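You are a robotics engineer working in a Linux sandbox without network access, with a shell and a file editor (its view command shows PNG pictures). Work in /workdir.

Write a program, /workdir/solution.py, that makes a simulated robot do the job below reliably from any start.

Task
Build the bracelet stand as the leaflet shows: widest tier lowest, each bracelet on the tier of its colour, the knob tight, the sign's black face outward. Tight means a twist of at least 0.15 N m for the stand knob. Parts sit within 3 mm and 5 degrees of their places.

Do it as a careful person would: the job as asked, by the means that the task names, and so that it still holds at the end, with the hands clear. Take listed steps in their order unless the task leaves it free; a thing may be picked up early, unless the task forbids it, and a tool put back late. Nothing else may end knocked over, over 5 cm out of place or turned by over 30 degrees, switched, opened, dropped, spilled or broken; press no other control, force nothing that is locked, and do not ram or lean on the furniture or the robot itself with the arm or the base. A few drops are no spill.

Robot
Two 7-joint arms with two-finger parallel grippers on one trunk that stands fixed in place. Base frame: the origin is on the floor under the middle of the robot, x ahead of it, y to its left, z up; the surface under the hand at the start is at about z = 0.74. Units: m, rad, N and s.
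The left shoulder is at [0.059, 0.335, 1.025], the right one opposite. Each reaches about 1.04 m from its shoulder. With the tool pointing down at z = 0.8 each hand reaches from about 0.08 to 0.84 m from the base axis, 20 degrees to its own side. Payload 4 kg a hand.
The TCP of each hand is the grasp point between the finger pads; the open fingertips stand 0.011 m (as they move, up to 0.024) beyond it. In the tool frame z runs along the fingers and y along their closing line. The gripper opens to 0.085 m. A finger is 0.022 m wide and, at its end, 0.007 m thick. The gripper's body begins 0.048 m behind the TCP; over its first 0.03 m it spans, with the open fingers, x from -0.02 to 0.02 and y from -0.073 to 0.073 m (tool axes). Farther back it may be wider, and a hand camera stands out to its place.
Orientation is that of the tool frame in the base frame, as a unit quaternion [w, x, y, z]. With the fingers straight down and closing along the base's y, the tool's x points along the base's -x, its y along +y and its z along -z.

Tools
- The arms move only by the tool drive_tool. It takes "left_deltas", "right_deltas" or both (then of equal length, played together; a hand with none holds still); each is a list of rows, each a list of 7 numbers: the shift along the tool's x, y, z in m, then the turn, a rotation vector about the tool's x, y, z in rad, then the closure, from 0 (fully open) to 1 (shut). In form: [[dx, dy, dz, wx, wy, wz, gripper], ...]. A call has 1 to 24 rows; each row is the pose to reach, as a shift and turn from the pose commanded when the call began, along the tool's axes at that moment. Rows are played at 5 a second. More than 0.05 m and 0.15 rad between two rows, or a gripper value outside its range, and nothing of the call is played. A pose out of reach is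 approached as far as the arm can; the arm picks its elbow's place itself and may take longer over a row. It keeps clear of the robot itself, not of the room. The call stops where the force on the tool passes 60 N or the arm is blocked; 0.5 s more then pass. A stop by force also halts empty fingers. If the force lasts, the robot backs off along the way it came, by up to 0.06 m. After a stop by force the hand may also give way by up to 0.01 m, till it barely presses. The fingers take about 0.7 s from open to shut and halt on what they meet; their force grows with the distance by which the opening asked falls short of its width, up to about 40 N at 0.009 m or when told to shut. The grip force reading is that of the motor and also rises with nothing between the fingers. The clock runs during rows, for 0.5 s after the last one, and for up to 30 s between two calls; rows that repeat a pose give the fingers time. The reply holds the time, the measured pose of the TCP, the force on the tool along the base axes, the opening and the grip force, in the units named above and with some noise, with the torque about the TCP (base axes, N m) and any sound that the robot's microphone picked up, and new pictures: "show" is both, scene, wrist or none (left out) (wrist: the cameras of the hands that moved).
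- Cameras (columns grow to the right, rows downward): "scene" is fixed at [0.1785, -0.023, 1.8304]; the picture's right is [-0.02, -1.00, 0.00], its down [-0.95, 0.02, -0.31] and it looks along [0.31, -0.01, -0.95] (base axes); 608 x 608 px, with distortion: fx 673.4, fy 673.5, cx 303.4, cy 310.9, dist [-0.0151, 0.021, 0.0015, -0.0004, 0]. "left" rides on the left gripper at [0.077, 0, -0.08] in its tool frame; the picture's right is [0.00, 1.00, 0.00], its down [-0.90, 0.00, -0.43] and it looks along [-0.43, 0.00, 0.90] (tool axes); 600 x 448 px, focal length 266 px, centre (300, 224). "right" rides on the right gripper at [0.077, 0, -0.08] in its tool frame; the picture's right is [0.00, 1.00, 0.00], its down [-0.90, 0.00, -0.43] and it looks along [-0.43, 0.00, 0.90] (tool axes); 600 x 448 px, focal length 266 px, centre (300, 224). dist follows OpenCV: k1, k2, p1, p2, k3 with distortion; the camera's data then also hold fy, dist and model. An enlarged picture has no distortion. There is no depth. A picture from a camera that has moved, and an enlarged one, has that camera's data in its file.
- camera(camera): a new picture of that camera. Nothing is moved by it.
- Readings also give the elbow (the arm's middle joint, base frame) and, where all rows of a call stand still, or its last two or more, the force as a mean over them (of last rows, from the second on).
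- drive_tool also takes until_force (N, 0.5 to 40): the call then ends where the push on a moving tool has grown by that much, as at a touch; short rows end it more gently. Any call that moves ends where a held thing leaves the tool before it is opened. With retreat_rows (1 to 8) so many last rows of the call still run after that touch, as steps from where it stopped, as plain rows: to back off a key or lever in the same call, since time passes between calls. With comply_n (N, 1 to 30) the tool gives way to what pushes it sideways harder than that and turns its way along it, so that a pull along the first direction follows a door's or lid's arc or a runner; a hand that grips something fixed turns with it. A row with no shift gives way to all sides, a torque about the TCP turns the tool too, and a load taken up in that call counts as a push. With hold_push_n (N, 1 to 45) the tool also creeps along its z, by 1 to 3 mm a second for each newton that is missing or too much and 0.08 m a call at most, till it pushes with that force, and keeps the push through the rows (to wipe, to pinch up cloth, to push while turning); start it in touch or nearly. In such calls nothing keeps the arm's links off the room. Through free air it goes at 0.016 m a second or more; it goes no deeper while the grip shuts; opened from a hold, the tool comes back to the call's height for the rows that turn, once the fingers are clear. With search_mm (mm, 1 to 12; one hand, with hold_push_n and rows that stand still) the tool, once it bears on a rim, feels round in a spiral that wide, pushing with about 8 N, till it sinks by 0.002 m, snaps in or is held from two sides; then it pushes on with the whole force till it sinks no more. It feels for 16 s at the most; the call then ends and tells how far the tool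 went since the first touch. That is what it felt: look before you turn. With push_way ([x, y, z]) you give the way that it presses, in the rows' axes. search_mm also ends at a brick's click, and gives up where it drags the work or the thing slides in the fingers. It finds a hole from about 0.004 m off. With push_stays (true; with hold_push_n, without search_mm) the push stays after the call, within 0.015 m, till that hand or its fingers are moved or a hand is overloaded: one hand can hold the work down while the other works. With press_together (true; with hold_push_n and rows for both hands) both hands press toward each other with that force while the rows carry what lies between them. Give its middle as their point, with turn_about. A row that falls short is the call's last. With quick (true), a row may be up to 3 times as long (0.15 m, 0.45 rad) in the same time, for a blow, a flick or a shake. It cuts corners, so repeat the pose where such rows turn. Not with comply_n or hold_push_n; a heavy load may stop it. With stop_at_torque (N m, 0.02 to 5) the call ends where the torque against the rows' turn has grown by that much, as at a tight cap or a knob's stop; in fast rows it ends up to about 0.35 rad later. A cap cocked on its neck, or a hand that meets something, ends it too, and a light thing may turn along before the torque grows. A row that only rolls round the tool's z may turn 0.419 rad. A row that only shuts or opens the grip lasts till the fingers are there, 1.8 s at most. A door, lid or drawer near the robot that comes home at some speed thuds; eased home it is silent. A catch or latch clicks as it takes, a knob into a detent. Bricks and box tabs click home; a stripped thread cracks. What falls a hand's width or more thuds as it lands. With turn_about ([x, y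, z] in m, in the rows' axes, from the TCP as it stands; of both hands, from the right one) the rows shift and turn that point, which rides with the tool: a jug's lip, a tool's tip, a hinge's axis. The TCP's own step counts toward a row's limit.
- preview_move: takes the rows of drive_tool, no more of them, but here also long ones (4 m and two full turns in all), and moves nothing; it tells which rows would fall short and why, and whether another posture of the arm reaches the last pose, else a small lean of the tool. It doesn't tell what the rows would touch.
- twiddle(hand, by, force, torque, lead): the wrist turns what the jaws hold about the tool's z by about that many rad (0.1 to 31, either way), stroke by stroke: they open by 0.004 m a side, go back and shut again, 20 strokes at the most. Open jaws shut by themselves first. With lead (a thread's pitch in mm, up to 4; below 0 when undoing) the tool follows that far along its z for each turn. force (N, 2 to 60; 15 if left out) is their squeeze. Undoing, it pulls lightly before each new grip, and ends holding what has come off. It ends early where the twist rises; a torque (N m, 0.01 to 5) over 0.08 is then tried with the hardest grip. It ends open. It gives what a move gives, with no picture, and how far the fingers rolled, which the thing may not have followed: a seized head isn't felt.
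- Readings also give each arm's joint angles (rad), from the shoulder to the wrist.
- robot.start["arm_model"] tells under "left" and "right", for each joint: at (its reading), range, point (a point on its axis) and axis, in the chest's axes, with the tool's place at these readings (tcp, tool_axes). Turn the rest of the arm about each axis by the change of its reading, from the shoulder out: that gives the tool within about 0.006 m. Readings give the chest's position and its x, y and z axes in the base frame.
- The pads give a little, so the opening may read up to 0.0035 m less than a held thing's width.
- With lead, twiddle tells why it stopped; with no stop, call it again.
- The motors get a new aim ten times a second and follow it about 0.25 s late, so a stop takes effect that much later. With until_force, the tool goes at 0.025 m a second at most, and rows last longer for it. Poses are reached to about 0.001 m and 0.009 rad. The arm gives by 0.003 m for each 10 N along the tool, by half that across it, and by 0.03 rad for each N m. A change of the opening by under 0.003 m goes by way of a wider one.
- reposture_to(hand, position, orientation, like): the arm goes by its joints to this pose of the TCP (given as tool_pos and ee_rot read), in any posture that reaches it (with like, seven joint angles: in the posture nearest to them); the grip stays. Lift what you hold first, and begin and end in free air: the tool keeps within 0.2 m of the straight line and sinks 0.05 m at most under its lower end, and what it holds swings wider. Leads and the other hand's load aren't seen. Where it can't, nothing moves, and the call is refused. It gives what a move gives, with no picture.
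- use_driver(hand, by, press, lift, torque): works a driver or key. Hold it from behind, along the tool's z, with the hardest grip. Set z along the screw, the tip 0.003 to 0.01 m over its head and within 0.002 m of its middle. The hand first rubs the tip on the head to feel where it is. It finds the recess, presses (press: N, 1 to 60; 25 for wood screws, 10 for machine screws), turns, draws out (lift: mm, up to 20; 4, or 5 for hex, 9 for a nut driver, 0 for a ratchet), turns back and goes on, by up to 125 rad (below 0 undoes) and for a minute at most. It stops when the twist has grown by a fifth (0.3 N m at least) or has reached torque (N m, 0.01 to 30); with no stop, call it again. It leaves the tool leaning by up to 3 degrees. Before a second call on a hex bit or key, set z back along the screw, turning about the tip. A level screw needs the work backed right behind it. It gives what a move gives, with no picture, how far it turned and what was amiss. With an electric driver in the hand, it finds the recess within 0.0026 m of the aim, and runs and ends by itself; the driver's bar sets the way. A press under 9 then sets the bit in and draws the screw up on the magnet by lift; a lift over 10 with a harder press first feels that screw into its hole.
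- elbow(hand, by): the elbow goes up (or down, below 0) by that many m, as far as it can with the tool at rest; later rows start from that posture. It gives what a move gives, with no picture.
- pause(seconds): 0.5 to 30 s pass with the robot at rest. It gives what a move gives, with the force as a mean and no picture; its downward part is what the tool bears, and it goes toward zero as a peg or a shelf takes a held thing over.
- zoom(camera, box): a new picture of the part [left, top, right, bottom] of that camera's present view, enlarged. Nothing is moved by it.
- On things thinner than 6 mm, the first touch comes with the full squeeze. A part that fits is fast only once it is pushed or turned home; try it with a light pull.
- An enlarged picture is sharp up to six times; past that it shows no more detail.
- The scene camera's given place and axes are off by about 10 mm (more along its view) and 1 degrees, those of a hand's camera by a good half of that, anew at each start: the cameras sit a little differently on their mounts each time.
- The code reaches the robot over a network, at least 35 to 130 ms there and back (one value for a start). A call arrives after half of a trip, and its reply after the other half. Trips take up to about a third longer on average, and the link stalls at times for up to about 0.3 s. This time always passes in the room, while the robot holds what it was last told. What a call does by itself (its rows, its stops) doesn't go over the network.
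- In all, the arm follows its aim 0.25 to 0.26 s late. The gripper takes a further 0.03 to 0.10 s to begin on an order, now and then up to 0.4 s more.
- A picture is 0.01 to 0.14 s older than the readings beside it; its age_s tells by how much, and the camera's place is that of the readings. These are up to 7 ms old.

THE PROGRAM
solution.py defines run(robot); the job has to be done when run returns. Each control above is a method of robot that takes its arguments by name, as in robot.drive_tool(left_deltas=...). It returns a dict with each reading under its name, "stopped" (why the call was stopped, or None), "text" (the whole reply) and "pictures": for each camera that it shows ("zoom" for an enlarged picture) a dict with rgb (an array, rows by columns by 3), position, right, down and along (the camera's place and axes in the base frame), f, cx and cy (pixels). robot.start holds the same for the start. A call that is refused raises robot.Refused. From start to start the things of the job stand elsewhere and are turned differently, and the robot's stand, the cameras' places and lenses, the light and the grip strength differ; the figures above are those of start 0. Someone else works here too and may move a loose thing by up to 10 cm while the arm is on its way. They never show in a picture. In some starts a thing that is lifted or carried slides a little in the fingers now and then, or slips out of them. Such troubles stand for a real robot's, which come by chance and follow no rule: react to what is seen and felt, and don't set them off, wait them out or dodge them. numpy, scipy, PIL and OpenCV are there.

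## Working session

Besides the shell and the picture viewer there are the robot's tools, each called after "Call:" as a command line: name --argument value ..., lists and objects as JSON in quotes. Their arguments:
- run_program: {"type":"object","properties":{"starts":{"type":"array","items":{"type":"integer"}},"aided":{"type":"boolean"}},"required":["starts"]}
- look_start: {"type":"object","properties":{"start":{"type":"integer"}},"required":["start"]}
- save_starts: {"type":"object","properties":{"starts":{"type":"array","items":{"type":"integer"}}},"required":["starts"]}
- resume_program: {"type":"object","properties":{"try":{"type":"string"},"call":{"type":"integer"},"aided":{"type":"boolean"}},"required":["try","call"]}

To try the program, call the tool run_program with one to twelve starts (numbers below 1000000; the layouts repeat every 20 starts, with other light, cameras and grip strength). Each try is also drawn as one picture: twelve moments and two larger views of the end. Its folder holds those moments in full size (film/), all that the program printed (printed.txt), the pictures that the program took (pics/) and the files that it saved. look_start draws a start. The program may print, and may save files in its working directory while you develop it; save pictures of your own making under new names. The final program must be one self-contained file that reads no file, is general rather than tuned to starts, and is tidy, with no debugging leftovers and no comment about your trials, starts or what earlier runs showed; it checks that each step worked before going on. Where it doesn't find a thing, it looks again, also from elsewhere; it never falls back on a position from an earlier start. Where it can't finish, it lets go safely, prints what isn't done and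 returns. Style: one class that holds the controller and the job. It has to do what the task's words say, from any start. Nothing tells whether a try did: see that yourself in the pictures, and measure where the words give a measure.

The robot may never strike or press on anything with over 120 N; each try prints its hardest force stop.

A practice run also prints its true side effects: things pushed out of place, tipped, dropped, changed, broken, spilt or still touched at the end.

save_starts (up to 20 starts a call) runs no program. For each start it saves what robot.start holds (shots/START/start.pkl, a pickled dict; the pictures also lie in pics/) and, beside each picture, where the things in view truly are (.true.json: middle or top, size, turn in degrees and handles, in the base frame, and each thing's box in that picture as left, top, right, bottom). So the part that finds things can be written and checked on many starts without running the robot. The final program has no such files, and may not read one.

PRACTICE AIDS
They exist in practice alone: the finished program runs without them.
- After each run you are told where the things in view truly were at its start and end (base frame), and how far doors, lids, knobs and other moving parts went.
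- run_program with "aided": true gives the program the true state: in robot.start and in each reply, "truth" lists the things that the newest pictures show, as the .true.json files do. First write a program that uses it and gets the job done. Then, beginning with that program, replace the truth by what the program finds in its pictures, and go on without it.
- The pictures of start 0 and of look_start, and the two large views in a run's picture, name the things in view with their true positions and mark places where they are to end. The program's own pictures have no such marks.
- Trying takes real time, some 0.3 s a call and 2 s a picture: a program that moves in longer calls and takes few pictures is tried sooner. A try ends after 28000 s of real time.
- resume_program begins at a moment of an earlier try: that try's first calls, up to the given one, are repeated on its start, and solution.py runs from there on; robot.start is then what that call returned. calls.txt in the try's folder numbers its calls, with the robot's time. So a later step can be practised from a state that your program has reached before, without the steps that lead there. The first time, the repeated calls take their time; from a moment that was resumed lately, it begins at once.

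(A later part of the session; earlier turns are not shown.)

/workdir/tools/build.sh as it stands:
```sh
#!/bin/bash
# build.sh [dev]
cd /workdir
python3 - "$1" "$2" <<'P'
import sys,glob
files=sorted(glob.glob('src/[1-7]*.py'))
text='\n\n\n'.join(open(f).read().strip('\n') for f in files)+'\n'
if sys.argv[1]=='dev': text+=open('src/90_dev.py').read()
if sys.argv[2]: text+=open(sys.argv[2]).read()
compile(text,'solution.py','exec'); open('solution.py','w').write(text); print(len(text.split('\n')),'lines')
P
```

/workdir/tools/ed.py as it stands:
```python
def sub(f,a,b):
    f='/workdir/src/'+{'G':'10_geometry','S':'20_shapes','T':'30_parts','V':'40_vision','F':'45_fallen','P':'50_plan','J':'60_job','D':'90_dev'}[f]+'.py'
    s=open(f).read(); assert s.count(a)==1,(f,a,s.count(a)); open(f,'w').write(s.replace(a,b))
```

```bash
cd /workdir && cat src/45_fallen.py && cat tools/knobpose.py
```

```text
# ---------------------------------------------------------------- a lost part, which may lie anyhow

def weigh(top, part, things):
    """Notes how much better each material of a part explains each cell than the table and the known things do."""
    def region(points):
        image = np.zeros_like(top.seen)
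        image[tuple(np.round(cells_of(top, points)).astype(int).clip(0, len(image) - 1).T)] = 1
        return cv2.dilate(image, np.ones((int(2 * MM / top.cell) * 2 + 1,) * 2))

    usual, in_front = np.zeros((2, *top.seen.shape))
    for thing in things:
        for solid in thing.solids:
            points = place(thing.pose, skin(solid, 2 * MM))
            usual = np.maximum(usual, region(points) * top.maps.get(solid.material, 0))
            in_front = np.maximum(in_front, region(points[points[:, 2] > top.points[0, 0, 2]]))
    top.gains = {}
    for name in filter(None, part.dots.materials):
        look, table = top.maps[name], top.maps["table"] * {"white": 0, "black": 0.4}.get(name, 1)
        gain = look - np.maximum(usual, table * (1 - look))
        top.gains[name] = np.float32(np.maximum(gain, 0.8 * in_front - 1) * top.seen)
    return top


def whereabouts(top, part, heights, inland, earlier=None):
    """Where on these heights most of a part's colours show, rather near its last place: (score, spot).

    What looks as it did in an earlier view of the same camera counts less, as do spots that were
    examined in vain and those that aren't inland; there the floor may pass for a dark part.
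    """
    evidence = np.max(list(top.gains.values()), 0).clip(0, 1)
    if earlier:
        now, before = (sample(cv2.GaussianBlur(np.log(view.rgb + 12), (0, 0), 1), project(view, top.points))
                       for view in (top.view, earlier))
        evidence *= 0.15 + 0.85 * ramp(np.abs(now - before).max(-1), 0.04, 0.12)
    spots = np.dstack([top.points[..., :2], heights[map_cells(top.points)]])
    evidence = cv2.GaussianBlur(evidence, (0, 0), 0.6 * part.radius / top.cell)
    scores = sample(evidence, cells_of(top, spots + UP * 0.012)[..., ::-1])
    scores *= np.maximum(ramp(inland[map_cells(spots)], -0.04, 0), 0.05 if part.kind in ("sign", "disc") else 0.5)
    for miss in part.misses:
        scores *= 1 - 0.65 * ramp(np.linalg.norm(spots[..., :2] - miss[:2], axis=-1), 0.08, 0.05)
    scores = (scores + 0.05) / (1 + (np.linalg.norm(spots[..., :2] - part.pose[:2, 3], axis=-1) / 0.35) ** 2)
    best = np.unravel_index(np.argmax(scores), scores.shape)
    return scores[best], spots[best]


def centred(part, spot):
    """A part's pose, moved so that its middle is as high over a spot as when it stands on it."""
    return shifted(part.pose, spot + part.middle - place(part.pose, part.middle))


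def orientations(part, step):
    """Rotations about this step apart for the looks that a part can have; only the small parts tumble right over."""
    spins = np.arange(0, np.pi, step) if part.kind == "sign" else (0,)
    return [turn(UP * bearing) @ turn((0, lean, 0)) @ turn(UP * spin) for spin in spins
            for lean in np.linspace(0, np.pi if part.kind in SMALL_PARTS else np.pi / 2, int(np.pi / step) + 1)
            for bearing in np.linspace(0, 2 * np.pi, int(2 * np.pi * np.sin(lean) / step) + 1, endpoint=False)]


def match_in_space(tops, part, rotations, centre, reach, table_z):
    """For each rotation, where near centre a part best explains these top views: (score, pose), best first."""
    steps = np.linspace(-reach, reach, 21)
    spots = centre + np.stack(np.meshgrid(steps, steps, steps), -1).reshape(21, -1, 3)
    results = []
    for rotation in rotations:
        frame, score = pose(centre - rotation @ part.middle, rotation), 0
        for top in tops:
            total = sum(cv2.filter2D(top.gains[name], -1, np.float32(region), borderType=cv2.BORDER_CONSTANT)
                        for name, region in stencil(top, part.dots, frame)[0].items())
            origin = (frame[:2, 3] - top.points[0, 0, :2]) / top.cell
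            score += sample(total, (origin + cells_of(top, spots) - cells_of(top, centre))[..., ::-1])
        over = lowest(part.cloud, frame) + spots[..., 2] - centre[2] - table_z
        score *= ramp(over, -6 * MM, -MM) / (1 + np.abs(over))
        best = np.unravel_index(np.argmax(score), score.shape)
        results.append((score[best], shifted(frame, spots[best] - centre)))
    return sorted(results, key=lambda result: -result[0])


def likely_poses(tops, part, table_z):
    """Poses of a part near its supposed place: as it lay last, upright, and the best four others: (score, pose)."""
    axes, kept = np.s_[:3, :3] if part.kind == "sign" else np.s_[:3, 2], []
    rough = match_in_space(tops, part, orientations(part, 22 * DEG), place(part.pose, part.middle), 0.04, table_z)
    for frame, reach in ((part.pose, 15), (next(frame for _, frame in rough if lean_of(frame) < DEG), 5)):
        yield match_in_space(tops, part, [frame[:3, :3]], place(frame, part.middle), reach * MM, table_z)[0]
    for _, frame in rough:
        if len(kept) < 4 and all(np.abs(frame[axes] - other[axes]).max() > 0.6 for other in kept):
            kept.append(frame)
    turns = [vector for vector in np.mgrid[-1:2, -1:2, -1:2].reshape(3, -1).T if part.kind == "sign" or not vector[2]]
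    for frame in kept:
        for step, reach in ((12, 12), (8, 8), (4, 5), (2, 5)):
            rotations = [frame[:3, :3] @ turn(vector * step * DEG) for vector in turns]
            score, frame = match_in_space(tops, part, rotations, place(frame, part.middle), reach * MM, table_z)[0]
        yield score, frame


def lettering(view, sign, frame):
    """How strongly the heading shows under the sign's top edge."""
    y, z = np.mgrid[-25:25:0.4, 38:47:0.4]
    points = np.dstack([np.full_like(y, -2.6), y, z]) * MM
    strip = sample(np.log(view.rgb.mean(-1) + 12), project(view, place(frame, points)))
    shown = visible(view, sign.solids, points.reshape(-1, 3), frame)
    return (cv2.morphologyEx(strip, cv2.MORPH_TOPHAT, np.ones((9, 9))).ravel() * shown).mean()


def pose_of_lost(tops, zooms, part, table_z):
    """The pose that best explains these top views and enlarged views of a part."""
    free, results = freedom(6, 6, 6, 10, 10 * (part.kind == "sign")), []
    for score, frame in likely_poses(tops, part, table_z):
        found, share = fit(zooms, part, frame, free, 0.2 * part.radius, frame @ pose(part.middle))
        results.append((score * (0.5 + share) * (share > part.least_share), found))
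    score, found = highest(results)
    if score <= 0:
        raise RuntimeError("it can't be made out")
    if part.kind == "bracelet":
        return found @ upright((0, 0, 0), next(filter(None, (knot_turn(view, part, found) for view in zooms)), 0))
    if part.kind == "sign":
        # If the lettering doesn't show, the sign is taken to have turned as little as it can.
        return max(found, found @ pose(2 * part.middle, turn((np.pi, 0, 0))), key=lambda frame: (
            max(lettering(view, part, frame) for view in zooms) + 0.01 * frame[:3, 2] @ part.pose[:3, 2]))
    return found
exec(open('/workdir/tools/dev.py').read())
import re,sys
from multiprocessing import Pool
def cases(run):
    out=[]
    for d in sorted(glob.glob(f'/workdir/runs/{run}_*')):
        spot=None
        for l in open(d+'/dev.txt'):
            m=re.match(r' *(\d+) .* trace knob at \[(.*)\]',l)
            if m: spot=np.array(m[2].split(),float)*MM
            m=re.match(r' *(\d+) .* examine knob .* tilt (\d+)',l)
            if m: out.append((os.path.basename(d),int(m[1]),spot,int(m[2])))
    return out
@lru_cache
def loaded(d): return load(d),pickle.load(open(glob.glob(f'/workdir/runs/{d}/state_*.pkl')[0],'rb'))
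def setting(c):
    d,n,spot,tilt=c; D,S=loaded(d); V=S['vars']; b=StandBuilder(Record(start=S['start']))
    for k in ('mount','table_z'): setattr(b,k,V[k])
    for t,o in zip(b.things,V['things']): t.pose,t.mounted=o.pose,o.mounted
    guess=changed(b.knob,pose=centred(b.knob,spot),lost=True); views,zooms=[],[]
    for e in [e for e in D['log'] if e['n']<=n and e['control']=='zoom'][-3:]:
        h=e['args']['camera']
        for q in D['log'][e['n']-6:e['n']]: b.readings.update(q['reply'])
        def pic(n): f=D['files'][n]; j=json.load(open(f[:-4]+'.json')); j['rgb']=cv2.imread(f)[...,::-1]; return j
        v=make_view(pic(e['n']-1),b.tool(h)@b.mount[h],[(finger_solids(b.width(h)),b.tool(h))]); views.append(v)
        zooms.append(b.past(make_view(pic(e['n']),v.camera,v.covers),guess))
    return b,guess,views,zooms
_fit=fit
def one(c):
    global fit
    b,guess,views,zooms=setting(c); part=b.knob; log=[]
    def fit(*a): r=_fit(*a); log.append(r); return r
    tops=[b.weighed(v,part,c[2]+part.middle,0.049,0.7*MM) for v in views]; sc=[]
    lp=likely_poses
    def spy(*a):
        for s,f in lp(*a): sc.append(s); yield s,f
    globals()['likely_poses']=spy
    try: F=pose_of_lost(tops,zooms,guess,b.table_z)
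    except RuntimeError: F=guess.pose
    globals()['likely_poses']=lp
    lean=np.degrees(lean_of(F))
    return abs(lean-c[3])<12,'%s %d true %d got %.0f | '%(c[0][-4:],c[1],c[3],lean)+' '.join('%.0f:%.0f/%.2f'%(np.degrees(lean_of(f)),s,sh) for s,(f,sh) in zip(sc,log)),[cv2.resize(overlay(z,[(part,F,(255,0,0))],2),None,fx=.4,fy=.4,interpolation=cv2.INTER_AREA) for z in zooms]
if __name__=='__main__':
    C=cases('035')
    if len(sys.argv)>1: C=[c for c in C if str(c[1]) in sys.argv[1].split(',')]
    R=Pool(2).map(one,C)
    for r in R: print('  ' if r[0] else 'XX',r[1])
    bad=[i for r in R if not r[0] or len(sys.argv)>1 for i in r[2]]
    if bad: sheet('/workdir/pics/a.png',bad[:12],3)
```

```bash
cd /workdir && cp src/45_fallen.py /tmp/45_backup.py && time python tools/knobpose.py 801,494,942,968,565
```

```text
XX 1019 801 true 84 got 53 | 2:3569/0.30 2:3583/0.31 53:3897/0.45 94:3764/0.27 32:3665/0.38 51:3682/0.38
XX 1023 494 true 84 got 60 | 3:2954/0.43 3:2972/0.43 60:3057/0.50 90:3031/0.35 30:3010/0.41 30:2995/0.48
XX 1023 942 true 90 got 5 | 5:4211/0.50 5:4215/0.50 10:4228/0.39 57:4226/0.41 27:4220/0.37 89:4135/0.31
XX 1023 968 true 90 got 35 | 2:4185/0.39 2:4192/0.37 27:4256/0.43 35:4275/0.46 60:4222/0.33 53:4236/0.39
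XX 1024 565 true 84 got 4 | 4:4182/0.53 4:4239/0.53 89:4184/0.31 31:4227/0.38 79:4208/0.37 42:4257/0.47
real	0m17.659s
user	0m28.865s
sys	0m0.325s
```

```bash
cd /workdir && cat src/30_parts.py && sed -n 1,361p src/40_vision.py
```

```text
# ---------------------------------------------------------------- the parts
# A part's frame has its origin under its axis, z up and x toward the back of the stand.

TIER_COLOURS = ("purple", "teal", "yellow", "pink", "white")      # widest first
BASE_TOP, TIER_PITCH, FELT, DISC_HEIGHT = 24.0, 33.0, 9.2, 18.0   # mm
STUD_TOP, SLOT_X, SLOT_DEPTH, PEG = 62.0, -83.0, 12.0, (-8, 8)    # mm
SIGN_SIZE = (5.0, 70.0, 52.0)                                     # mm
LABEL_WIDTH = 22 * MM
SMALL_PARTS = ("knob", "sign")
# Colours as multiples of the table's.
SHADES = {"purple": (0.56, 0.42, 0.9), "teal": (0.3, 0.74, 0.82), "yellow": (1.2, 1.08, 0.4),
          "pink": (1.25, 0.68, 1.0), "white": (1.2, 1.24, 1.3), "wood": (1.2, 1.08, 0.84),
          "brass": (0.95, 0.76, 0.28), "table": (1.0, 1.0, 1.0)}


def make_part(name, kind, solids, edges, seat=(0, 0, 0), repeats=1, dots=None, least_share=0.4, lead=0, **sizes):
    """The model of a part, and what is known of it as the job goes on.

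    seat: its place on the base, in mm. repeats: how many turns about its axis fit that place.
    lead: by how many degrees it is laid anticlockwise, since the knob winds the lowest tiers the other way.
    dots: what it looks like, if not like its solids. least_share: of its edges, that a picture must show.
    sizes, in mm: its width between the fingers and how much that may vary (slack), the lowest height of their
    tips (floor), the height at which it is gripped when it lies (waist), and how far over its seat it first
    meets the stand (entry).
    """
    points = cloud(solids, 3 * MM)
    return Record(name=name, kind=kind, solids=solids, edges=joined(edges), dots=dots or coloured_dots(solids),
                  seat=upright(np.array(seat) * MM, lead * DEG), repeats=repeats, least_share=least_share,
                  radius=np.abs(points[:, :2]).max(), middle=UP * (points[:, 2].min() + points[:, 2].max()) / 2,
                  cloud=points, pose=None, mounted=False, lost=False, setbacks=0, misses=[],
                  **{key: value * MM for key, value in sizes.items()})


def make_base():
    xs, ys, slot = (-100, 62), (-62, 62), ((SLOT_X - 3, SLOT_X + 3), (-35.6, 35.6))
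    solids = [box(xs, ys, (0, BASE_TOP), "walnut"), box(PEG, PEG, (BASE_TOP, 33.5), "walnut"),
              box(*slot, (BASE_TOP - 1, BASE_TOP + 0.1), "slot")]
    edges = (rectangle(xs, ys, BASE_TOP - 0.2, BRIGHTER, outline=True) + rectangle(xs, ys, BASE_TOP - 0.2, weight=0.3)
             + rectangle(*slot, BASE_TOP, BRIGHTER) + rectangle(PEG, PEG, 33.4, weight=1.5))
    return make_part("base", "base", solids, edges)


def make_tier(level):
    colour, felt, hub = TIER_COLOURS[level], 51.8 - 2.95 * level, 24.3 - 1.6 * level
    to_wood = colour_step(SHADES[colour], SHADES["wood"])
    solids = [ring(0, felt + 1.5, 0, FELT - 0.2, "wood"), ring(0, felt, 4, FELT, colour),
              ring(0, hub, 4, TIER_PITCH, "wood")]
    edges = [circle(felt, FELT, to_wood), circle(hub, FELT, -to_wood), circle(hub - 0.5, 32.6, weight=0.5)]
    if colour == TIER_COLOURS[-1]:
        solids.append(ring(0, 4, 30, STUD_TOP))
        edges.append(circle(3, STUD_TOP, weight=0.5))
    else:
        solids.append(ring(0, 10, 30, 42.4, "wood"))
    return make_part(f"{colour} tier", "tier", solids, edges, (0, 0, BASE_TOP + level * TIER_PITCH), 4,
                     width=2 * hub, slack=3, floor=FELT + 3, entry=9.5)


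def make_bracelet(level):
    colour, middle = TIER_COLOURS[level], 36.2 - 1.6 * level
    inner, outer, cord = middle - 4.6, middle + 4.5, f"{colour} cord"
    solids = [ring(inner, outer, 3, 16.5, cord), box((middle, outer + 8), (-6, 6), (4, 15), cord)]
    edges = [circle(radius, height, contrast, outline=True) for height in (4, 15.5)
             for radius, contrast in ((outer, SMOOTHER), (inner, -SMOOTHER))]
    over_hub = (STUD_TOP if colour == TIER_COLOURS[-1] else 42.4) - FELT
    return make_part(f"{colour} bracelet", "bracelet", solids, edges, (0, 0, BASE_TOP + level * TIER_PITCH + FELT),
                     dots=coloured_dots(solids[:1]), lead=max(2 - level, 0),
                     width=2 * outer, slack=7, floor=3, entry=over_hub)


def make_disc():
    solids = [ring(0, 40, 0, 6, "walnut"), ring(0, 17, 0, DISC_HEIGHT, "walnut")]
    edges = [circle(40, 6, BRIGHTER, outline=True), circle(40, 0, BRIGHTER, outline=True, weight=0.5),
             circle(17, DISC_HEIGHT, weight=0.5), circle(4.5, DISC_HEIGHT, BRIGHTER, weight=2)]
    return make_part("top disc", "disc", solids, edges, (0, 0, BASE_TOP + 5 * TIER_PITCH), 24,
                     least_share=0.3, width=34, slack=3, floor=8, entry=STUD_TOP - TIER_PITCH)


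def make_knob():
    to_table = colour_step(SHADES["brass"], SHADES["table"])
    solids = [ring(0, 9, 0, 7, "brass"), ring(0, 13.75, 6, 17.8, "brass"), ring(0, 9, 17, 21, "brass")]
    rims = ((9, 0), (13.75, 6), (13.75, 17.8), (9, 21))
    edges = [circle(*rim, to_table, outline=True) for rim in rims] + [circle(4.4, 0, BRIGHTER, weight=2)]
    dots = coloured_dots([ring(4.4, 9, 0, 7, "brass"), ring(0, 4.4, 0, 1, "hole"), *solids[1:]], 0.5 * MM)
    return make_part("knob", "knob", solids, edges, (0, 0, BASE_TOP + 5 * TIER_PITCH + DISC_HEIGHT), 24, dots,
                     width=27.5, slack=9, floor=5, waist=14, entry=STUD_TOP - TIER_PITCH - DISC_HEIGHT)


def sign_solids(foot):
    return [box((-2.3, 2.5), (-35, 35), (foot, foot + 52), "wood"),
            box((-2.6, -2.0), (-34.5, 34.5), (foot, foot + 51.5), "black")]


def make_sign():
    face = np.array([(-2.5, 34.6, 0), (-2.5, -34.6, 0), (-2.5, -34.6, 51.6), (-2.5, 34.6, 51.6)])
    edges = (polygon(face, BRIGHTER) + rectangle((-2.3, 2.3), (-34.8, 34.8), 51.7)
             + polygon(face * (-1, -1, 1), colour_step(SHADES["wood"], SHADES["table"]), outline=True))
    dots = coloured_dots([box((-2.5, 0), (-35, 35), (0, 52), "black"), box((0, 2.5), (-35, 35), (0, 52), "wood")])
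    return make_part("sign", "sign", sign_solids(0), edges, (SLOT_X, 0, BASE_TOP - SLOT_DEPTH), 1, dots,
                     least_share=0.3, width=5, slack=3, floor=22, waist=26, entry=SLOT_DEPTH)


SIGN_IN_HOLDER = pose((0, 0, 4 * MM))


def make_holder():
    solids = [box((-16, 16), (-48, 48), (0, 14), "wood")]
    return make_part("sign holder", "holder", solids, rectangle((-15.8, 15.8), (-47.8, 47.8), 13.7),
                     dots=coloured_dots(solids + sign_solids(4)))


def make_leaflet():
    """The sheet leans back from the middle of its lower edge."""
    solids = [box((z / 2 - 4, z / 2 + 8), (-218, 218), (z, z + 12)) for z in range(0, 275, 12)]
    y, z = np.mgrid[-217:217:1.2, 0:278:0.9].reshape(2, -1)
    dots = Record(points=np.c_[z / 2, y, z] * MM, labels=np.zeros(len(y), int), materials=["paper"])
    return make_part("leaflet", "leaflet", solids, rectangle((0, 1), (-210, 210), 0), dots=dots)


# ---------------------------------------------------------------- the hand (tool frame)

FULL_OPENING = 0.0855
CAMERA_PLACE, CAMERA_AXIS = np.array([0.077, 0, -0.08]), np.array([-0.431, 0, 0.902])


def fingertip(opening):
    """How far the fingertips stand beyond the TCP; their links swing forward as they shut."""
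    return np.sqrt(0.0572 ** 2 - (opening / 2 - 0.005) ** 2) - 0.0322


def finger_solids(opening):
    half, tip = opening / 2 / MM, fingertip(opening) / MM
    solids = [box((-20, 20), (-63 - 0.3 * half, 63 + 0.3 * half), (-98, -47))]
    for side in (-1, 1):
        solids += [box((-11, 11), (side * half, side * (half + 7.5)), (tip - 38, tip)),
                   box((-11, 11), (side * half, side * (half + 13)), (tip - 38, tip - 7)),
                   box((-18, 18), (side * (half - 8), side * (half + 33)), (tip - 60, tip - 36)),
                   box((-14, 14), (side * half, side * min(half + 50, 76)), (tip - 72, tip - 52))]
    return solids


# The palm, wrist, camera with its stalk, vision module and connector.
PALM_CLOUD = cloud([ring(0, 38, -260, -97), ring(0, 60, -360, -260), box((64, 99), (-14, 14), (-111, -78)),
                    box((35, 70), (-6, 6), (-122, -98)), box((0, 79), (-46, 46), (-166, -134)),
                    box((-56, -30), (-18, 18), (-118, -79))], 9 * MM)


@lru_cache
def finger_cloud(opening):
    return cloud(finger_solids(opening), 8 * MM)


def hand_cloud(opening):
    return np.vstack([PALM_CLOUD, finger_cloud(opening)])


# ---------------------------------------------------------------- pictures

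def picture_frame(picture):
    """The camera's pose as the picture gives it."""
    axes = np.array([picture["right"], picture["down"], picture["along"]]).T
    return pose(picture["position"], Rotation.from_matrix(axes).as_matrix())


def make_view(picture, camera, covers=()):
    """covers: (solids, pose) of the things known to stand in this view."""
    return Record(rgb=np.asarray(picture["rgb"], np.float32) + 1, camera=camera, covers=list(covers), channels={},
                  focal=np.array([picture["f"], picture.get("fy", picture["f"])]),
                  centre=np.array([picture["cx"], picture["cy"]]) - 0.5, dist=picture.get("dist"))


def changed(record, **fields):
    return Record(**{**vars(record), **fields})


def project(view, points):
    """Pixel columns and rows; points behind the camera land far outside the picture."""
    local = (points - view.camera[:3, 3]) @ view.camera[:3, :3]
    flat = np.clip(local[..., :2] / np.maximum(local[..., 2:], 1e-4), -3, 3)
    if view.dist is not None:
        k1, k2, p1, p2, k3 = view.dist
        x, y = flat[..., 0], flat[..., 1]
        r2 = np.minimum(x * x + y * y, 1)
        gain = 1 + r2 * (k1 + r2 * (k2 + r2 * k3))
        flat = np.stack([x * gain + 2 * p1 * x * y + p2 * (r2 + 2 * x * x),
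                         y * gain + 2 * p2 * x * y + p1 * (r2 + 2 * y * y)], -1)
    return flat * view.focal + view.centre


def sample(image, pixels):
    return cv2.remap(image, np.float32(pixels), None, cv2.INTER_LINEAR, borderMode=cv2.BORDER_REPLICATE)


def in_picture(view, pixels, border=2):
    return ((pixels > border) & (pixels < np.array(view.rgb.shape[1::-1]) - 1 - border)).all(-1)


def pixels_per_metre(view, point):
    return view.focal[0] / max((point - view.camera[:3, 3]) @ view.camera[:3, 2], 0.03)


def table_colour(view, table_z):
    """The median of the greyish pixels on the work area, or of the whole picture if that is out of sight."""
    spots = np.mgrid[0.25:0.75:0.005, -0.42:0.4:0.005, table_z:table_z + 1].reshape(3, -1).T
    pixels = project(view, spots)
    column, row = pixels[in_picture(view, pixels)].astype(int).T
    colours = view.rgb[row, column]
    colours = colours[(colours.min(1) > 0.72 * colours.max(1)) & (colours.max(1) > 0.5 * np.median(view.rgb))]
    return np.median(colours if len(colours) > 200 else view.rgb.reshape(-1, 3), 0)


def covered_pixels(view, covers):
    """Marks the pixels that show these things."""
    mask = np.zeros(view.rgb.shape[:2], np.uint8)
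    for solids, frame in covers:
        for solid in solids:
            hollow = solid.radii and solid.radii[0] > 0
            size = max(solid.high - solid.low)
            pixels = project(view, place(frame, skin(solid, size / 14))).astype(np.int32)
            if hollow:
                for pixel in pixels.tolist():
                    cv2.circle(mask, pixel, int(size / 20 * pixels_per_metre(view, frame[:3, 3])), 1, -1)
            else:
                cv2.fillConvexPoly(mask, cv2.convexHull(pixels), 1)
    return mask


def texture(logs, scale):
    """Fine contrast in the direction that has least, so that lone edges don't count; scale: pixels a mm."""
    fine = cv2.GaussianBlur(logs, (0, 0), max(0.3 * scale, 0.6))
    across, down = (cv2.Sobel(fine, -1, *order) * max(scale, 2) / 8 for order in ((1, 0), (0, 1)))
    a, b, c = (cv2.GaussianBlur(product, (0, 0), max(0.8 * scale, 1.1))
               for product in (across * across, across * down, down * down))
    return np.sqrt(np.maximum((a + c) / 2 - np.hypot((a - c) / 2, b), 0))


# ---------------------------------------------------------------- finding a part

CELL = 2 * MM


def top_view(view, centre, reach, table_z, cell=CELL):
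    """The picture laid on the level plane through centre: what its cells look like, and which are in sight."""
    steps = np.arange(-round(reach / cell), round(reach / cell) + 1) * cell
    points = centre + np.stack([*np.meshgrid(steps, steps, indexing="ij"), np.zeros((len(steps),) * 2)], -1)
    pixels = project(view, points)
    scale = pixels_per_metre(view, centre)
    rgb = view.rgb / np.float32(table_colour(view, table_z))
    rough = texture(np.log(rgb.mean(-1) + 0.08), scale * MM)
    colours, rough = (sample(cv2.GaussianBlur(image, (0, 0), 0.35 * cell * scale), pixels) for image in (rgb, rough))
    top = Record(view=view, cell=cell, points=points, pixels=pixels, seen=np.float32(in_picture(view, pixels)))
    hide(top, view.covers)
    top.maps = material_maps(colours, rough, top.seen > 0)
    return top


def hide(top, covers):
    top.seen *= sample(covered_pixels(top.view, covers), top.pixels) == 0


def clutter_of(top):
    """Points on whatever stands out from the table and isn't hidden."""
    return top.points[cv2.erode(top.maps["clutter"] * top.seen, np.ones((3, 3))) > 0.5] + UP * 0.006


def material_maps(rgb, rough, seen):
    """For each material, how much each cell looks like it (0 to 1)."""
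    hue, saturation, value = cv2.split(cv2.cvtColor(rgb, cv2.COLOR_RGB2HSV))
    grey = ramp(saturation, 0.2, 0.12)
    plain = np.where(seen & (saturation < 0.14) & (value > 0.45), value, 1.0)
    lit = value / (cv2.medianBlur(np.uint8(np.clip(plain, 0, 2) * 127), 111) / np.float32(127))
    lines = (np.ones((1, 21)), np.ones((21, 1)), np.eye(15), np.eye(15)[::-1])
    around = np.min([cv2.morphologyEx(value, cv2.MORPH_CLOSE, np.uint8(line)) for line in lines], 0)

    def tint(middle, width, least):
        off = 180 - np.abs(np.abs(hue - middle) - 180)
        return ramp(off, width + 6, width) * ramp(saturation, least - 0.08, least + 0.04)

    dark, dull = ramp(lit, 0.9, 0.76) * ramp(lit, 0.12, 0.2) * ramp(saturation, 0.62, 0.52), ramp(saturation, 0.3, 0.2)
    sheen = ramp(lit, 0.95, 0.83) * ramp(lit, 0.12, 0.2) * dull * tint(320, 40, 0.05)
    maps = {"purple": tint(258, 22, 0.25), "teal": tint(189, 14, 0.3), "yellow": tint(50, 9, 0.46),
            "pink": tint(326, 20, 0.22), "white": grey * ramp(lit, 1.04, 1.14), "brass": tint(43, 12, 0.48),
            "wood": tint(38, 16, 0.15) * ramp(saturation, 0.56, 0.46) * ramp(lit, 0.55, 0.7),
            "walnut": np.maximum(dark * np.maximum(tint(15, 20, 0.1), 0.6 * dull), sheen),
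            "black": ramp(lit, 0.6, 0.45),
            "paper": cv2.morphologyEx(grey * ramp(value, 1.12, 1.24), cv2.MORPH_CLOSE, np.ones((35, 35))),
            "clutter": np.maximum(ramp(saturation, 0.4, 0.5), ramp(value, 0.4, 0.3)),
            "slot": ramp(value / cv2.blur(value, (11, 11)), 0.9, 0.72),
            "hole": 3 * ramp(value / around, 0.85, 0.55),
            "table": grey * ramp(lit, 0.4, 0.6) * ramp(lit, 1.3, 1.1)}
    maps.update({f"{colour} cord": maps[colour] for colour in TIER_COLOURS})
    maps["white cord"] = grey * ramp(rough, 0.02, 0.06) * ramp(lit, 0.45, 0.6)
    return {name: np.float32(values) for name, values in maps.items()}


def cells_of(top, points):
    """The rows and columns at which points show in a top view."""
    eye, corner = top.view.camera[:3, 3], top.points[0, 0]
    slope = (points[..., :2] - eye[:2]) / np.maximum(eye[2] - points[..., 2:], 0.01)
    return (eye[:2] + slope * (eye[2] - corner[2]) - corner[:2]) / top.cell


def stencil(top, dots, frame):
    """The cells that each material of a part covers in a top view, and a band of cells round them."""
    points = place(frame, dots.points)
    flat = cells_of(top, points) - (frame[:2, 3] - top.points[0, 0, :2]) / top.cell
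    half = int(np.abs(flat).max()) + 6
    order = np.argsort(points[:, 2])
    row, column = (np.round(flat[order]).astype(int) + half).T
    image = np.full((2 * half + 1,) * 2, -1)
    image[row, column] = dots.labels[order]
    regions = {name: image == i for i, name in enumerate(dots.materials) if name and (image == i).sum() > 25}
    body = np.uint8(image >= 0)
    return regions, cv2.dilate(body, np.ones((9, 9))) > cv2.dilate(body, np.ones((3, 3)))


def match_shape(top, part, frames, reach, nearness=0.0):
    """The best match of a part slid by up to reach from any of these poses: (score from 0 to 1, pose)."""
    distance = np.linalg.norm(top.points[..., :2] - frames[0][:2, 3], axis=-1)
    rows, columns = np.nonzero(distance <= reach)
    best = (0.0, frames[0])
    if not len(rows):
        return best
    first, last = np.array([rows.min(), columns.min()]), np.array([rows.max(), columns.max()]) + 1
    window = np.s_[first[0]:last[0], first[1]:last[1]]

    def total(image, kernel):
        end = last + len(kernel) - 1
        padded = np.pad(image * top.seen, len(kernel) // 2)[first[0]:end[0], first[1]:end[1]]
        return cv2.matchTemplate(padded, np.float32(kernel), cv2.TM_CCORR)

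    for frame in frames:
        regions, around = stencil(top, part.dots, frame)
        main, *others = sorted(regions, key=lambda name: -regions[name].sum())
        body = regions[main] / regions[main].sum()
        in_sight = np.maximum(total(np.float32(1), body), 0.2 if part.kind == "leaflet" else 0.6)
        score = total(top.maps[main], body - around / around.sum()) / in_sight
        for name in others:
            score *= 0.3 + 0.7 * ramp(total(top.maps[name], regions[name] / regions[name].sum()), 0, 0.6)
        score *= (distance[window] <= reach) / (1 + nearness * distance[window])
        cell = np.unravel_index(np.argmax(score), score.shape)
        if score[cell] > best[0]:
            best = (float(score[cell]), pose(np.r_[top.points[window][cell][:2], frame[2, 3]], frame[:3, :3]))
    return best


def turned(frame, degrees):
    return [frame @ upright((0, 0, 0), angle * DEG) for angle in degrees]


def find(top, part, expected, reach, nearness=0.0):
    """Where a part stands within reach of the expected pose: (score, pose). A round one keeps its turn."""
    coarse = fine = (0,)
    if part.kind in ("base", "holder") and part.pose is None:
        coarse, fine = range(0, 360, 30), range(-186, 180, 6)
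    elif part.kind in ("base", "leaflet"):
        coarse, fine = range(-24, 25, 12), range(-9, 10, 3)
    rough = match_shape(top, part, turned(expected, coarse), reach, nearness)[1]
    if part.kind == "leaflet":            # it is so tall that its outline changes with its place
        rough = match_shape(top, part, turned(pose(rough[:3, 3], expected[:3, :3]), coarse), 0.1)[1]
    return match_shape(top, part, turned(rough, fine), 0.06 if len(fine) > 1 else 0.025)


# ---------------------------------------------------------------- measuring a part

def channels(view, point):
    """The channels in which edges are sought, for things as far away as point."""
    scale = round(pixels_per_metre(view, point) * MM * 2) / 2
    if scale not in view.channels:
        logs = np.log(view.rgb + 12)
        rough = ramp(texture(logs.mean(-1), scale), 0.02, 0.08)
        view.channels[scale] = np.dstack([cv2.GaussianBlur(logs, (0, 0), 0.7), np.float32(rough)])
    return view.channels[scale]


def visible(view, solids, points, frame, outline=False, grown=-0.45 * MM):
    """Which points of a part can be seen; outline points also need the part not to lie behind them."""
    ray = place(inverse(frame), view.camera[:3, 3]) - points
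    length = np.linalg.norm(ray, axis=1, keepdims=True)

    def along(steps):
        return points[:, None] + (ray / length)[:, None] * steps[..., None]

    steps = np.geomspace(0.7 * MM, 0.09, 45)[None]
    clear = ~inside(solids, along(steps), grown).any(1) & ~(outline & inside(solids, along(-steps), grown).any(1))
    far = place(frame, along(length * np.linspace(0.015, 0.9, 80)))
    for cover, cover_frame in view.covers:
        clear &= ~inside(cover, place(inverse(cover_frame), far), 1.5 * MM).any(1)
    return clear & in_picture(view, project(view, place(frame, points)), 4)


def match_edges(view, part, frame, reach):
    """Pairs the edge points that show with the strongest fitting edge within reach of each."""
    edges, scale = part.edges, pixels_per_metre(view, frame[:3, 3])
    shown = visible(view, part.solids, edges.points, frame, edges.outline)
    span = max(round(reach * scale), 2)
    offsets = np.arange(-span - 0.5, span + 0.6, 0.5)
    pixels = project(view, place(frame, edges.points))
    tangent = project(view, place(frame, edges.points + edges.tangents * 0.1 * MM)) - pixels
    facing = np.sign(dot(place(inverse(frame), view.camera[:3, 3]) - edges.points, edges.face))
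    normal = unit(tangent[:, ::-1] * [-1, 1]) * facing[:, None]
    spots = pixels[:, None] + normal[:, None] * offsets[None, :, None]
    image, stride = channels(view, frame[:3, 3]), max(scale * MM, 1) if part.kind == "bracelet" else 1
    step = sample(image, spots + stride * normal[:, None]) - sample(image, spots - stride * normal[:, None])
    contrast = np.where(edges.contrast.any(1)[:, None], np.einsum("nkc,nc->nk", step, edges.contrast),
                        np.linalg.norm(step[..., :3], axis=-1))
    inner = contrast[:, 1:-1]
    peaks = inner * (inner >= contrast[:, :-2]) * (inner >= contrast[:, 2:])
    best = np.argmax(np.minimum(peaks, 0.4) * (1 - 0.5 * np.abs(offsets[1:-1]) / span), 1)
    rows = np.arange(len(best))
    before, peak, after = (contrast[rows, best + k] for k in range(3))
    offset = offsets[best + 1] + 0.25 * np.clip((before - after) / np.minimum(before - 2 * peak + after, -1e-6), -2, 2)
    used = shown & (peaks[rows, best] > (0.2 if part.kind == "bracelet" else 0.04))
    return Record(points=edges.points[used], pixels=(pixels + normal * offset[:, None])[used], normal=normal[used],
                  weight=(edges.weight * ramp(peak, 0.02, 0.12))[used], possible=edges.weight[shown].sum(), scale=scale)


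def freedom(x, y, z, lean=0.0, yaw=0.0):
    """How far a part may be from where it is thought to be, from mm and degrees."""
    return np.array([x * MM, y * MM, z * MM, lean * DEG, lean * DEG, yaw * DEG])


def fit(views, part, start, free, reach, pivot=None):
    """The pose at which a part's edges best meet those in these views: (pose, share of edges met).

    free: how far it may be from start, along and about the axes of pivot (or its own).
    reach: how far the first search for edges goes.
    """
    tolerance = (1.8 if part.kind == "bracelet" else 0.35) * MM
    pivot = start if pivot is None else pivot
    local, free, step = inverse(pivot) @ start, np.maximum(free, 1e-6), np.zeros(6)

    def errors(trial):
        frame = nudged(pivot, trial) @ local
        return np.concatenate([dot(project(view, place(frame, match.points)) - match.pixels, match.normal) / match.scale
                               for view, match in zip(views, matches)])

    for span in np.geomspace(reach, 2 * tolerance, 4):
        matches = [match_edges(view, part, nudged(pivot, step) @ local, span) for view in views]
        weights, spread = np.concatenate([match.weight for match in matches]), max(span / 2, tolerance)
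        if len(weights) < 15:
            return start, 0.0
        for _ in range(6):
            off = errors(step)
            slope = np.array([errors(step + d) - off for d in np.eye(6) * 1e-6]).T * 1e6
            weight = weights / (1 + (off / spread) ** 2) ** 2 / (4 * spread) ** 2
            step -= np.linalg.solve((slope.T * weight) @ slope + np.diag(free ** -2.0),
                                    slope.T @ (weight * off) + step / free ** 2)
    met = np.abs(errors(step)) < tolerance + 0.5 / matches[0].scale
    possible = max(sum(match.possible for match in matches), 0.15 * part.edges.weight.sum())
    return nudged(pivot, step) @ local, weights[met].sum() / possible


def label_turn(view, tier, frame):
    """How far a tier is turned from frame, by the four labels on its rim; None if none shows."""
    radius, angles = tier.solids[0].radii[1] + 0.5 * MM, np.arange(0, 360, 0.25) * DEG
    outward = np.c_[np.cos(angles), np.sin(angles), 0 * angles]
    rim = outward * radius + UP * np.linspace(2, 7, 11)[:, None, None] * MM
    strip = sample(np.log(view.rgb.mean(-1)), project(view, place(frame, rim)))
    ray = place(inverse(frame), view.camera[:3, 3]) - rim[0]
    facing = ramp((ray * outward).sum(1) / np.linalg.norm(ray, axis=1), 0.1, 0.35)
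    facing *= visible(view, [], rim[0], frame)
    letter = int(5 * MM / radius / angles[1]) | 1
    ink = uniform_filter1d(grey_closing(strip, (1, letter), mode="wrap") - strip, 2, axis=0).max(0)
    ink = grey_closing(ink, letter, mode="wrap")
    strongest = (ink * facing).max()
    evidence = (facing * (ramp(ink / max(strongest, 1e-6), 0.2, 0.5) - 0.5)).reshape(4, -1).sum(0)
    scores = uniform_filter1d(evidence, int(LABEL_WIDTH / radius / angles[1]) | 1, mode="wrap")
    if strongest < 0.15 or scores.max() < 0.12:
        return None
    return wrapped(angles[np.argmax(scores)], np.pi / 2)


def knot_turn(view, bracelet, frame, most=np.pi):
    """How far a bracelet is turned from frame, by its knot; None if that doesn't show."""
    loop, knot = bracelet.solids
    angles = np.arange(360) * DEG
    radii, heights = np.mgrid[loop.high[0] + 3 * MM:knot.high[0]:2 * MM, 5 * MM:15 * MM:4 * MM].reshape(2, -1, 1)
    points = np.stack([radii * np.cos(angles), radii * np.sin(angles), heights + 0 * angles], -1)
    shown = visible(view, [loop], points.reshape(-1, 3), frame, True, 1.5 * MM).reshape(-1, len(angles))
    rough = sample(channels(view, frame[:3, 3]), project(view, place(frame, points)))[..., 3]
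    scores = gaussian_filter1d((rough * shown).sum(0) / np.maximum(shown.sum(0), 2), 6, mode="wrap")
    scores *= np.abs(wrapped(angles)) <= most
    return wrapped(angles[np.argmax(scores)]) if scores.max() > 0.3 else None


def face_turn(view, sign, frame):
    """How far the sign is turned from frame, by whether its black or its wooden face shows; None if neither does."""
    facing = unit(place(inverse(frame), view.camera[:3, 3]))[0]
    if abs(facing) < 0.1:
        return None
    y, z = np.mgrid[-28:29:2, 16:41:2]
    face = sample(view.rgb, project(view, place(frame, np.dstack([0 * y + np.sign(facing) * 2.6, y, z]) * MM)))
    red, _, blue = np.percentile(face, 25, (0, 1)) / table_colour(view, frame[2, 3])
    return np.pi * ((red - blue > 0.1) != (facing > 0))


def adjust_camera(sightings, spots, loose, spread):
    """The correction of a camera's pose, and the spots, that best explain where its pictures show them.

    sightings: (view, index of a spot, its pixel). loose: how far the spots may be off along the table
    and how far the table's height. spread: how far the camera may be off (m, rad). Also gives each error in pixels.
    """
    def unpack(values):
        return values[:6], spots + np.c_[values[7:].reshape(-1, 2), np.full(len(spots), values[6])]

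    def errors(values):
        step, moved = unpack(values)
        return np.array([project(changed(view, camera=nudged(view.camera, step)), moved[index]) - pixel
                         for view, index, pixel in sightings])

    sizes = np.r_[np.repeat(spread, 3), loose[1], np.full(2 * len(spots), loose[0])]
    values = least_squares(lambda trial: np.r_[errors(trial).ravel() / 0.25, trial / sizes], 0 * sizes,
                           x_scale=sizes, loss="soft_l1").x
    return (*unpack(values), np.linalg.norm(errors(values), axis=1))
```

```bash
cd /workdir && python - <<'E'
exec(open('tools/ed.py').read())
sub('F','''    """Poses of a part near its supposed place: as it lay last, upright, and the best four others: (score, pose)."""
    axes, kept = np.s_[:3, :3] if part.kind == "sign" else np.s_[:3, 2], []
''','''    """Poses of a part near its supposed place: as it lay last, upright, and the best others: (score, pose).

    The knob covers much the same patch however it lies, so many of its poses are left for its edges to judge.
    """
    axes, kept = np.s_[:3, :3] if part.kind == "sign" else np.s_[:3, 2], []
    most, apart = (30, 0.35) if part.kind == "knob" else (4, 0.6)
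''')
sub('F','''        if len(kept) < 4 and all(np.abs(frame[axes] - other[axes]).max() > 0.6 for other in kept):''','''        if len(kept) < most and all(np.abs(frame[axes] - other[axes]).max() > apart for other in kept):''')
sub('F','''        for step, reach in ((12, 12), (8, 8), (4, 5), (2, 5)):''','''        for step, reach in ((2, 5),) if part.kind == "knob" else ((12, 12), (8, 8), (4, 5), (2, 5)):''')
E
tools/build.sh dev >/dev/null; time python tools/knobpose.py 801,494,942,968,565
```

```text
   1019 801 true 84 got 83 | 2:3569/0.30 2:3583/0.31 45:3758/0.48 94:3658/0.28 3:3605/0.30 43:3610/0.44 82:3818/0.76 109:3423/0.30 71:3740/0.41 73:3490/0.30 138:3483/0.34 75:3524/0.34 93:3615/0.37 43:3559/0.36 135:3506/0.39 71:3422/0.28 83:3745/0.80 84:3476/0.30 71:3433/0.32 70:3397/0.27 92:3500/0.24 83:3751/0.81 40:3466/0.36 66:3465/0.34 87:3539/0.31 90:3460/0.35 84:3437/0.29 19:3512/0.35 141:3249/0.29 20:3387/0.33 151:3245/0.35 139:3286/0.32
   1023 494 true 84 got 83 | 3:2954/0.43 3:2972/0.43 69:3020/0.38 88:3014/0.39 76:2972/0.39 66:2926/0.36 25:2972/0.46 86:2996/0.44 83:3085/0.89 71:2956/0.37 66:2968/0.32 42:2991/0.36 27:2954/0.41 66:2994/0.28 114:2951/0.33 91:2951/0.39 87:2928/0.34 43:2933/0.38 95:2913/0.31 27:2961/0.41 110:2908/0.34 90:2930/0.34 63:2945/0.33 89:2929/0.34 113:2893/0.36 65:2848/0.31 90:2898/0.34 42:2841/0.28 138:2900/0.38 64:2923/0.33 111:2893/0.31 111:2826/0.36
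   1023 942 true 90 got 89 | 5:4211/0.50 5:4215/0.50 25:4231/0.36 5:4216/0.50 64:4202/0.45 18:4195/0.43 42:4159/0.40 43:4183/0.33 44:4156/0.43 23:4227/0.38 90:4140/0.32 62:4148/0.40 83:4126/0.55 87:4091/0.28 42:4134/0.37 42:4110/0.31 87:4129/0.66 89:4205/0.67 73:4090/0.36 103:4026/0.28 68:4063/0.29 91:4039/0.35 86:4076/0.31 63:4011/0.35 69:4063/0.29 87:4020/0.33 105:3996/0.33 108:3996/0.26 86:3961/0.25 112:3956/0.40 113:3940/0.32 110:3899/0.31
   1023 968 true 90 got 89 | 2:4185/0.39 2:4192/0.37 6:4195/0.43 42:4253/0.49 40:4199/0.46 41:4241/0.42 44:4212/0.42 95:4178/0.38 68:4190/0.38 49:4127/0.31 68:4151/0.41 24:4166/0.33 23:4144/0.40 89:4186/0.85 70:4118/0.36 110:4101/0.41 82:4130/0.45 93:4114/0.41 86:4120/0.38 88:4129/0.86 90:4052/0.29 69:4101/0.31 85:4041/0.37 106:3959/0.26 136:3977/0.38 95:3993/0.28 69:4055/0.34 66:4050/0.38 109:3968/0.24 132:3964/0.38 132:3905/0.34 157:3884/0.34
   1024 565 true 84 got 83 | 4:4182/0.53 4:4239/0.53 90:4147/0.30 4:4256/0.53 69:4124/0.33 43:4223/0.49 40:4204/0.40 69:4157/0.35 44:4109/0.43 85:4153/0.32 45:4177/0.37 89:4106/0.32 68:4143/0.33 81:4224/0.81 69:4159/0.30 41:4114/0.36 70:4125/0.38 92:4119/0.34 83:4301/0.84 95:4057/0.27 135:3961/0.36 21:4082/0.40 89:4145/0.40 85:4232/0.57 87:4101/0.33 87:4182/0.35 153:3813/0.31 113:3874/0.22 136:3962/0.34 112:3818/0.29 140:3870/0.30 109:3927/0.35
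real	0m50.744s
user	1m25.776s
sys	0m0.313s
```

```bash
cd /workdir && head -20 tools/dev.py; tools/build.sh; cp -r src src_036; wc -l solution.py; awk 'length>120' solution.py | wc -l; python -m pyflakes solution.py 2>&1 | head; time python tools/knobpose.py | cut -c1-34
```

```text
import pickle,json,time,glob
exec(''.join(open(f).read() for f in sorted(glob.glob('/workdir/src/[1-7]*.py'))))
TN=lambda p:{'base':'stand base','knob':'stand knob','sign':'size sign','sign holder':'size sign','leaflet':'bracelet stand leaflet'}.get(p.name,p.name.replace(' bracelet',' sample bracelet'))
def truepose(p,t):
    y=np.radians(t['yaw']); c=np.array([*t['centre'][:2],t['foot_top_z'][0]])
    if p.kind in('base','sign','holder','leaflet'): y+=np.pi/2
    T=upright(c,y)
    if p.kind=='base': T=T@pose((0.019,0,0))
    if p.kind=='bracelet': T=T@pose((-0.0022,0,0.002))
    if p.kind=='leaflet': T=T@pose((-0.0965,0,0))
    if p.kind=='holder': T=T@pose((0,0,-0.004))
    return T
def overlay(view,items,scale=1,white=200):
    im=np.clip(view.rgb*(white if view.rgb.max()<10 else 1),0,255).astype(np.uint8)
    im=cv2.resize(im,None,fx=scale,fy=scale,interpolation=cv2.INTER_CUBIC)
    for part,frame,col in items:
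        v=visible(view,part.solids,part.edges.points,frame,part.edges.outline)
        for p in project(view,place(frame,part.edges.points[v])):
            cv2.circle(im,tuple(int(x) for x in np.round((p+0.5)*scale-0.5)),0 if scale<2 else 1,col,-1)
    return im
1943 lines
1942 solution.py
0
python3.13: No module named pyflakes
   1019 435 true 84 got 82 | 2:339
   1019 471 true 84 got 83 | 5:405
   1019 503 true 84 got 83 | 4:326
   1019 536 true 0 got 1 | 1:3899/
   1019 585 true 90 got 88 | 3:337
   1019 621 true 84 got 82 | 3:447
   1019 654 true 84 got 82 | 4:330
   1019 685 true 0 got 1 | 1:4142/
   1019 735 true 90 got 90 | 3:388
   1019 769 true 84 got 83 | 1:377
   1019 801 true 84 got 83 | 2:356
   1019 848 true 0 got 3 | 2:4163/
   1023 460 true 90 got 90 | 2:384
   1023 494 true 84 got 83 | 3:295
   1023 527 true 84 got 85 | 5:298
   1023 559 true 0 got 1 | 1:4226/
   1023 605 true 84 got 84 | 1:296
   1023 640 true 84 got 87 | 6:426
   1023 673 true 90 got 92 | 2:377
   1023 708 true 0 got 3 | 3:4289/
   1023 757 true 90 got 88 | 1:362
   1023 792 true 90 got 89 | 1:337
   1023 826 true 90 got 89 | 3:386
   1023 859 true 0 got 2 | 2:4378/
   1023 907 true 84 got 83 | 4:375
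   1023 942 true 90 got 89 | 5:421
   1023 968 true 90 got 89 | 2:418
   1023 1000 true 52 got 58 | 3:41
   1023 1032 true 0 got 1 | 1:4344
   1024 469 true 84 got 85 | 3:257
   1024 502 true 84 got 85 | 1:423
   1024 536 true 84 got 83 | 2:400
   1024 565 true 84 got 83 | 4:418
   1024 672 true 84 got 83 | 4:400
   1024 707 true 0 got 2 | 2:4319/
   1026 445 true 84 got 84 | 2:281
   1026 483 true 84 got 83 | 4:358
   1026 517 true 84 got 85 | 1:302
   1026 552 true 0 got 2 | 2:4171/
   1026 600 true 84 got 83 | 4:346
   1026 635 true 84 got 83 | 3:383
   1026 667 true 84 got 83 | 0:370
   1026 699 true 0 got 2 | 2:4234/
   1026 747 true 84 got 84 | 2:281
   1026 780 true 84 got 84 | 2:332
   1026 813 true 0 got 1 | 1:4188/
   1026 861 true 90 got 89 | 4:359
   1026 898 true 90 got 89 | 2:426
   1026 929 true 90 got 90 | 4:363
   1026 960 true 0 got 2 | 2:4188/
real	6m59.842s
user	12m50.478s
sys	0m0.943s
```

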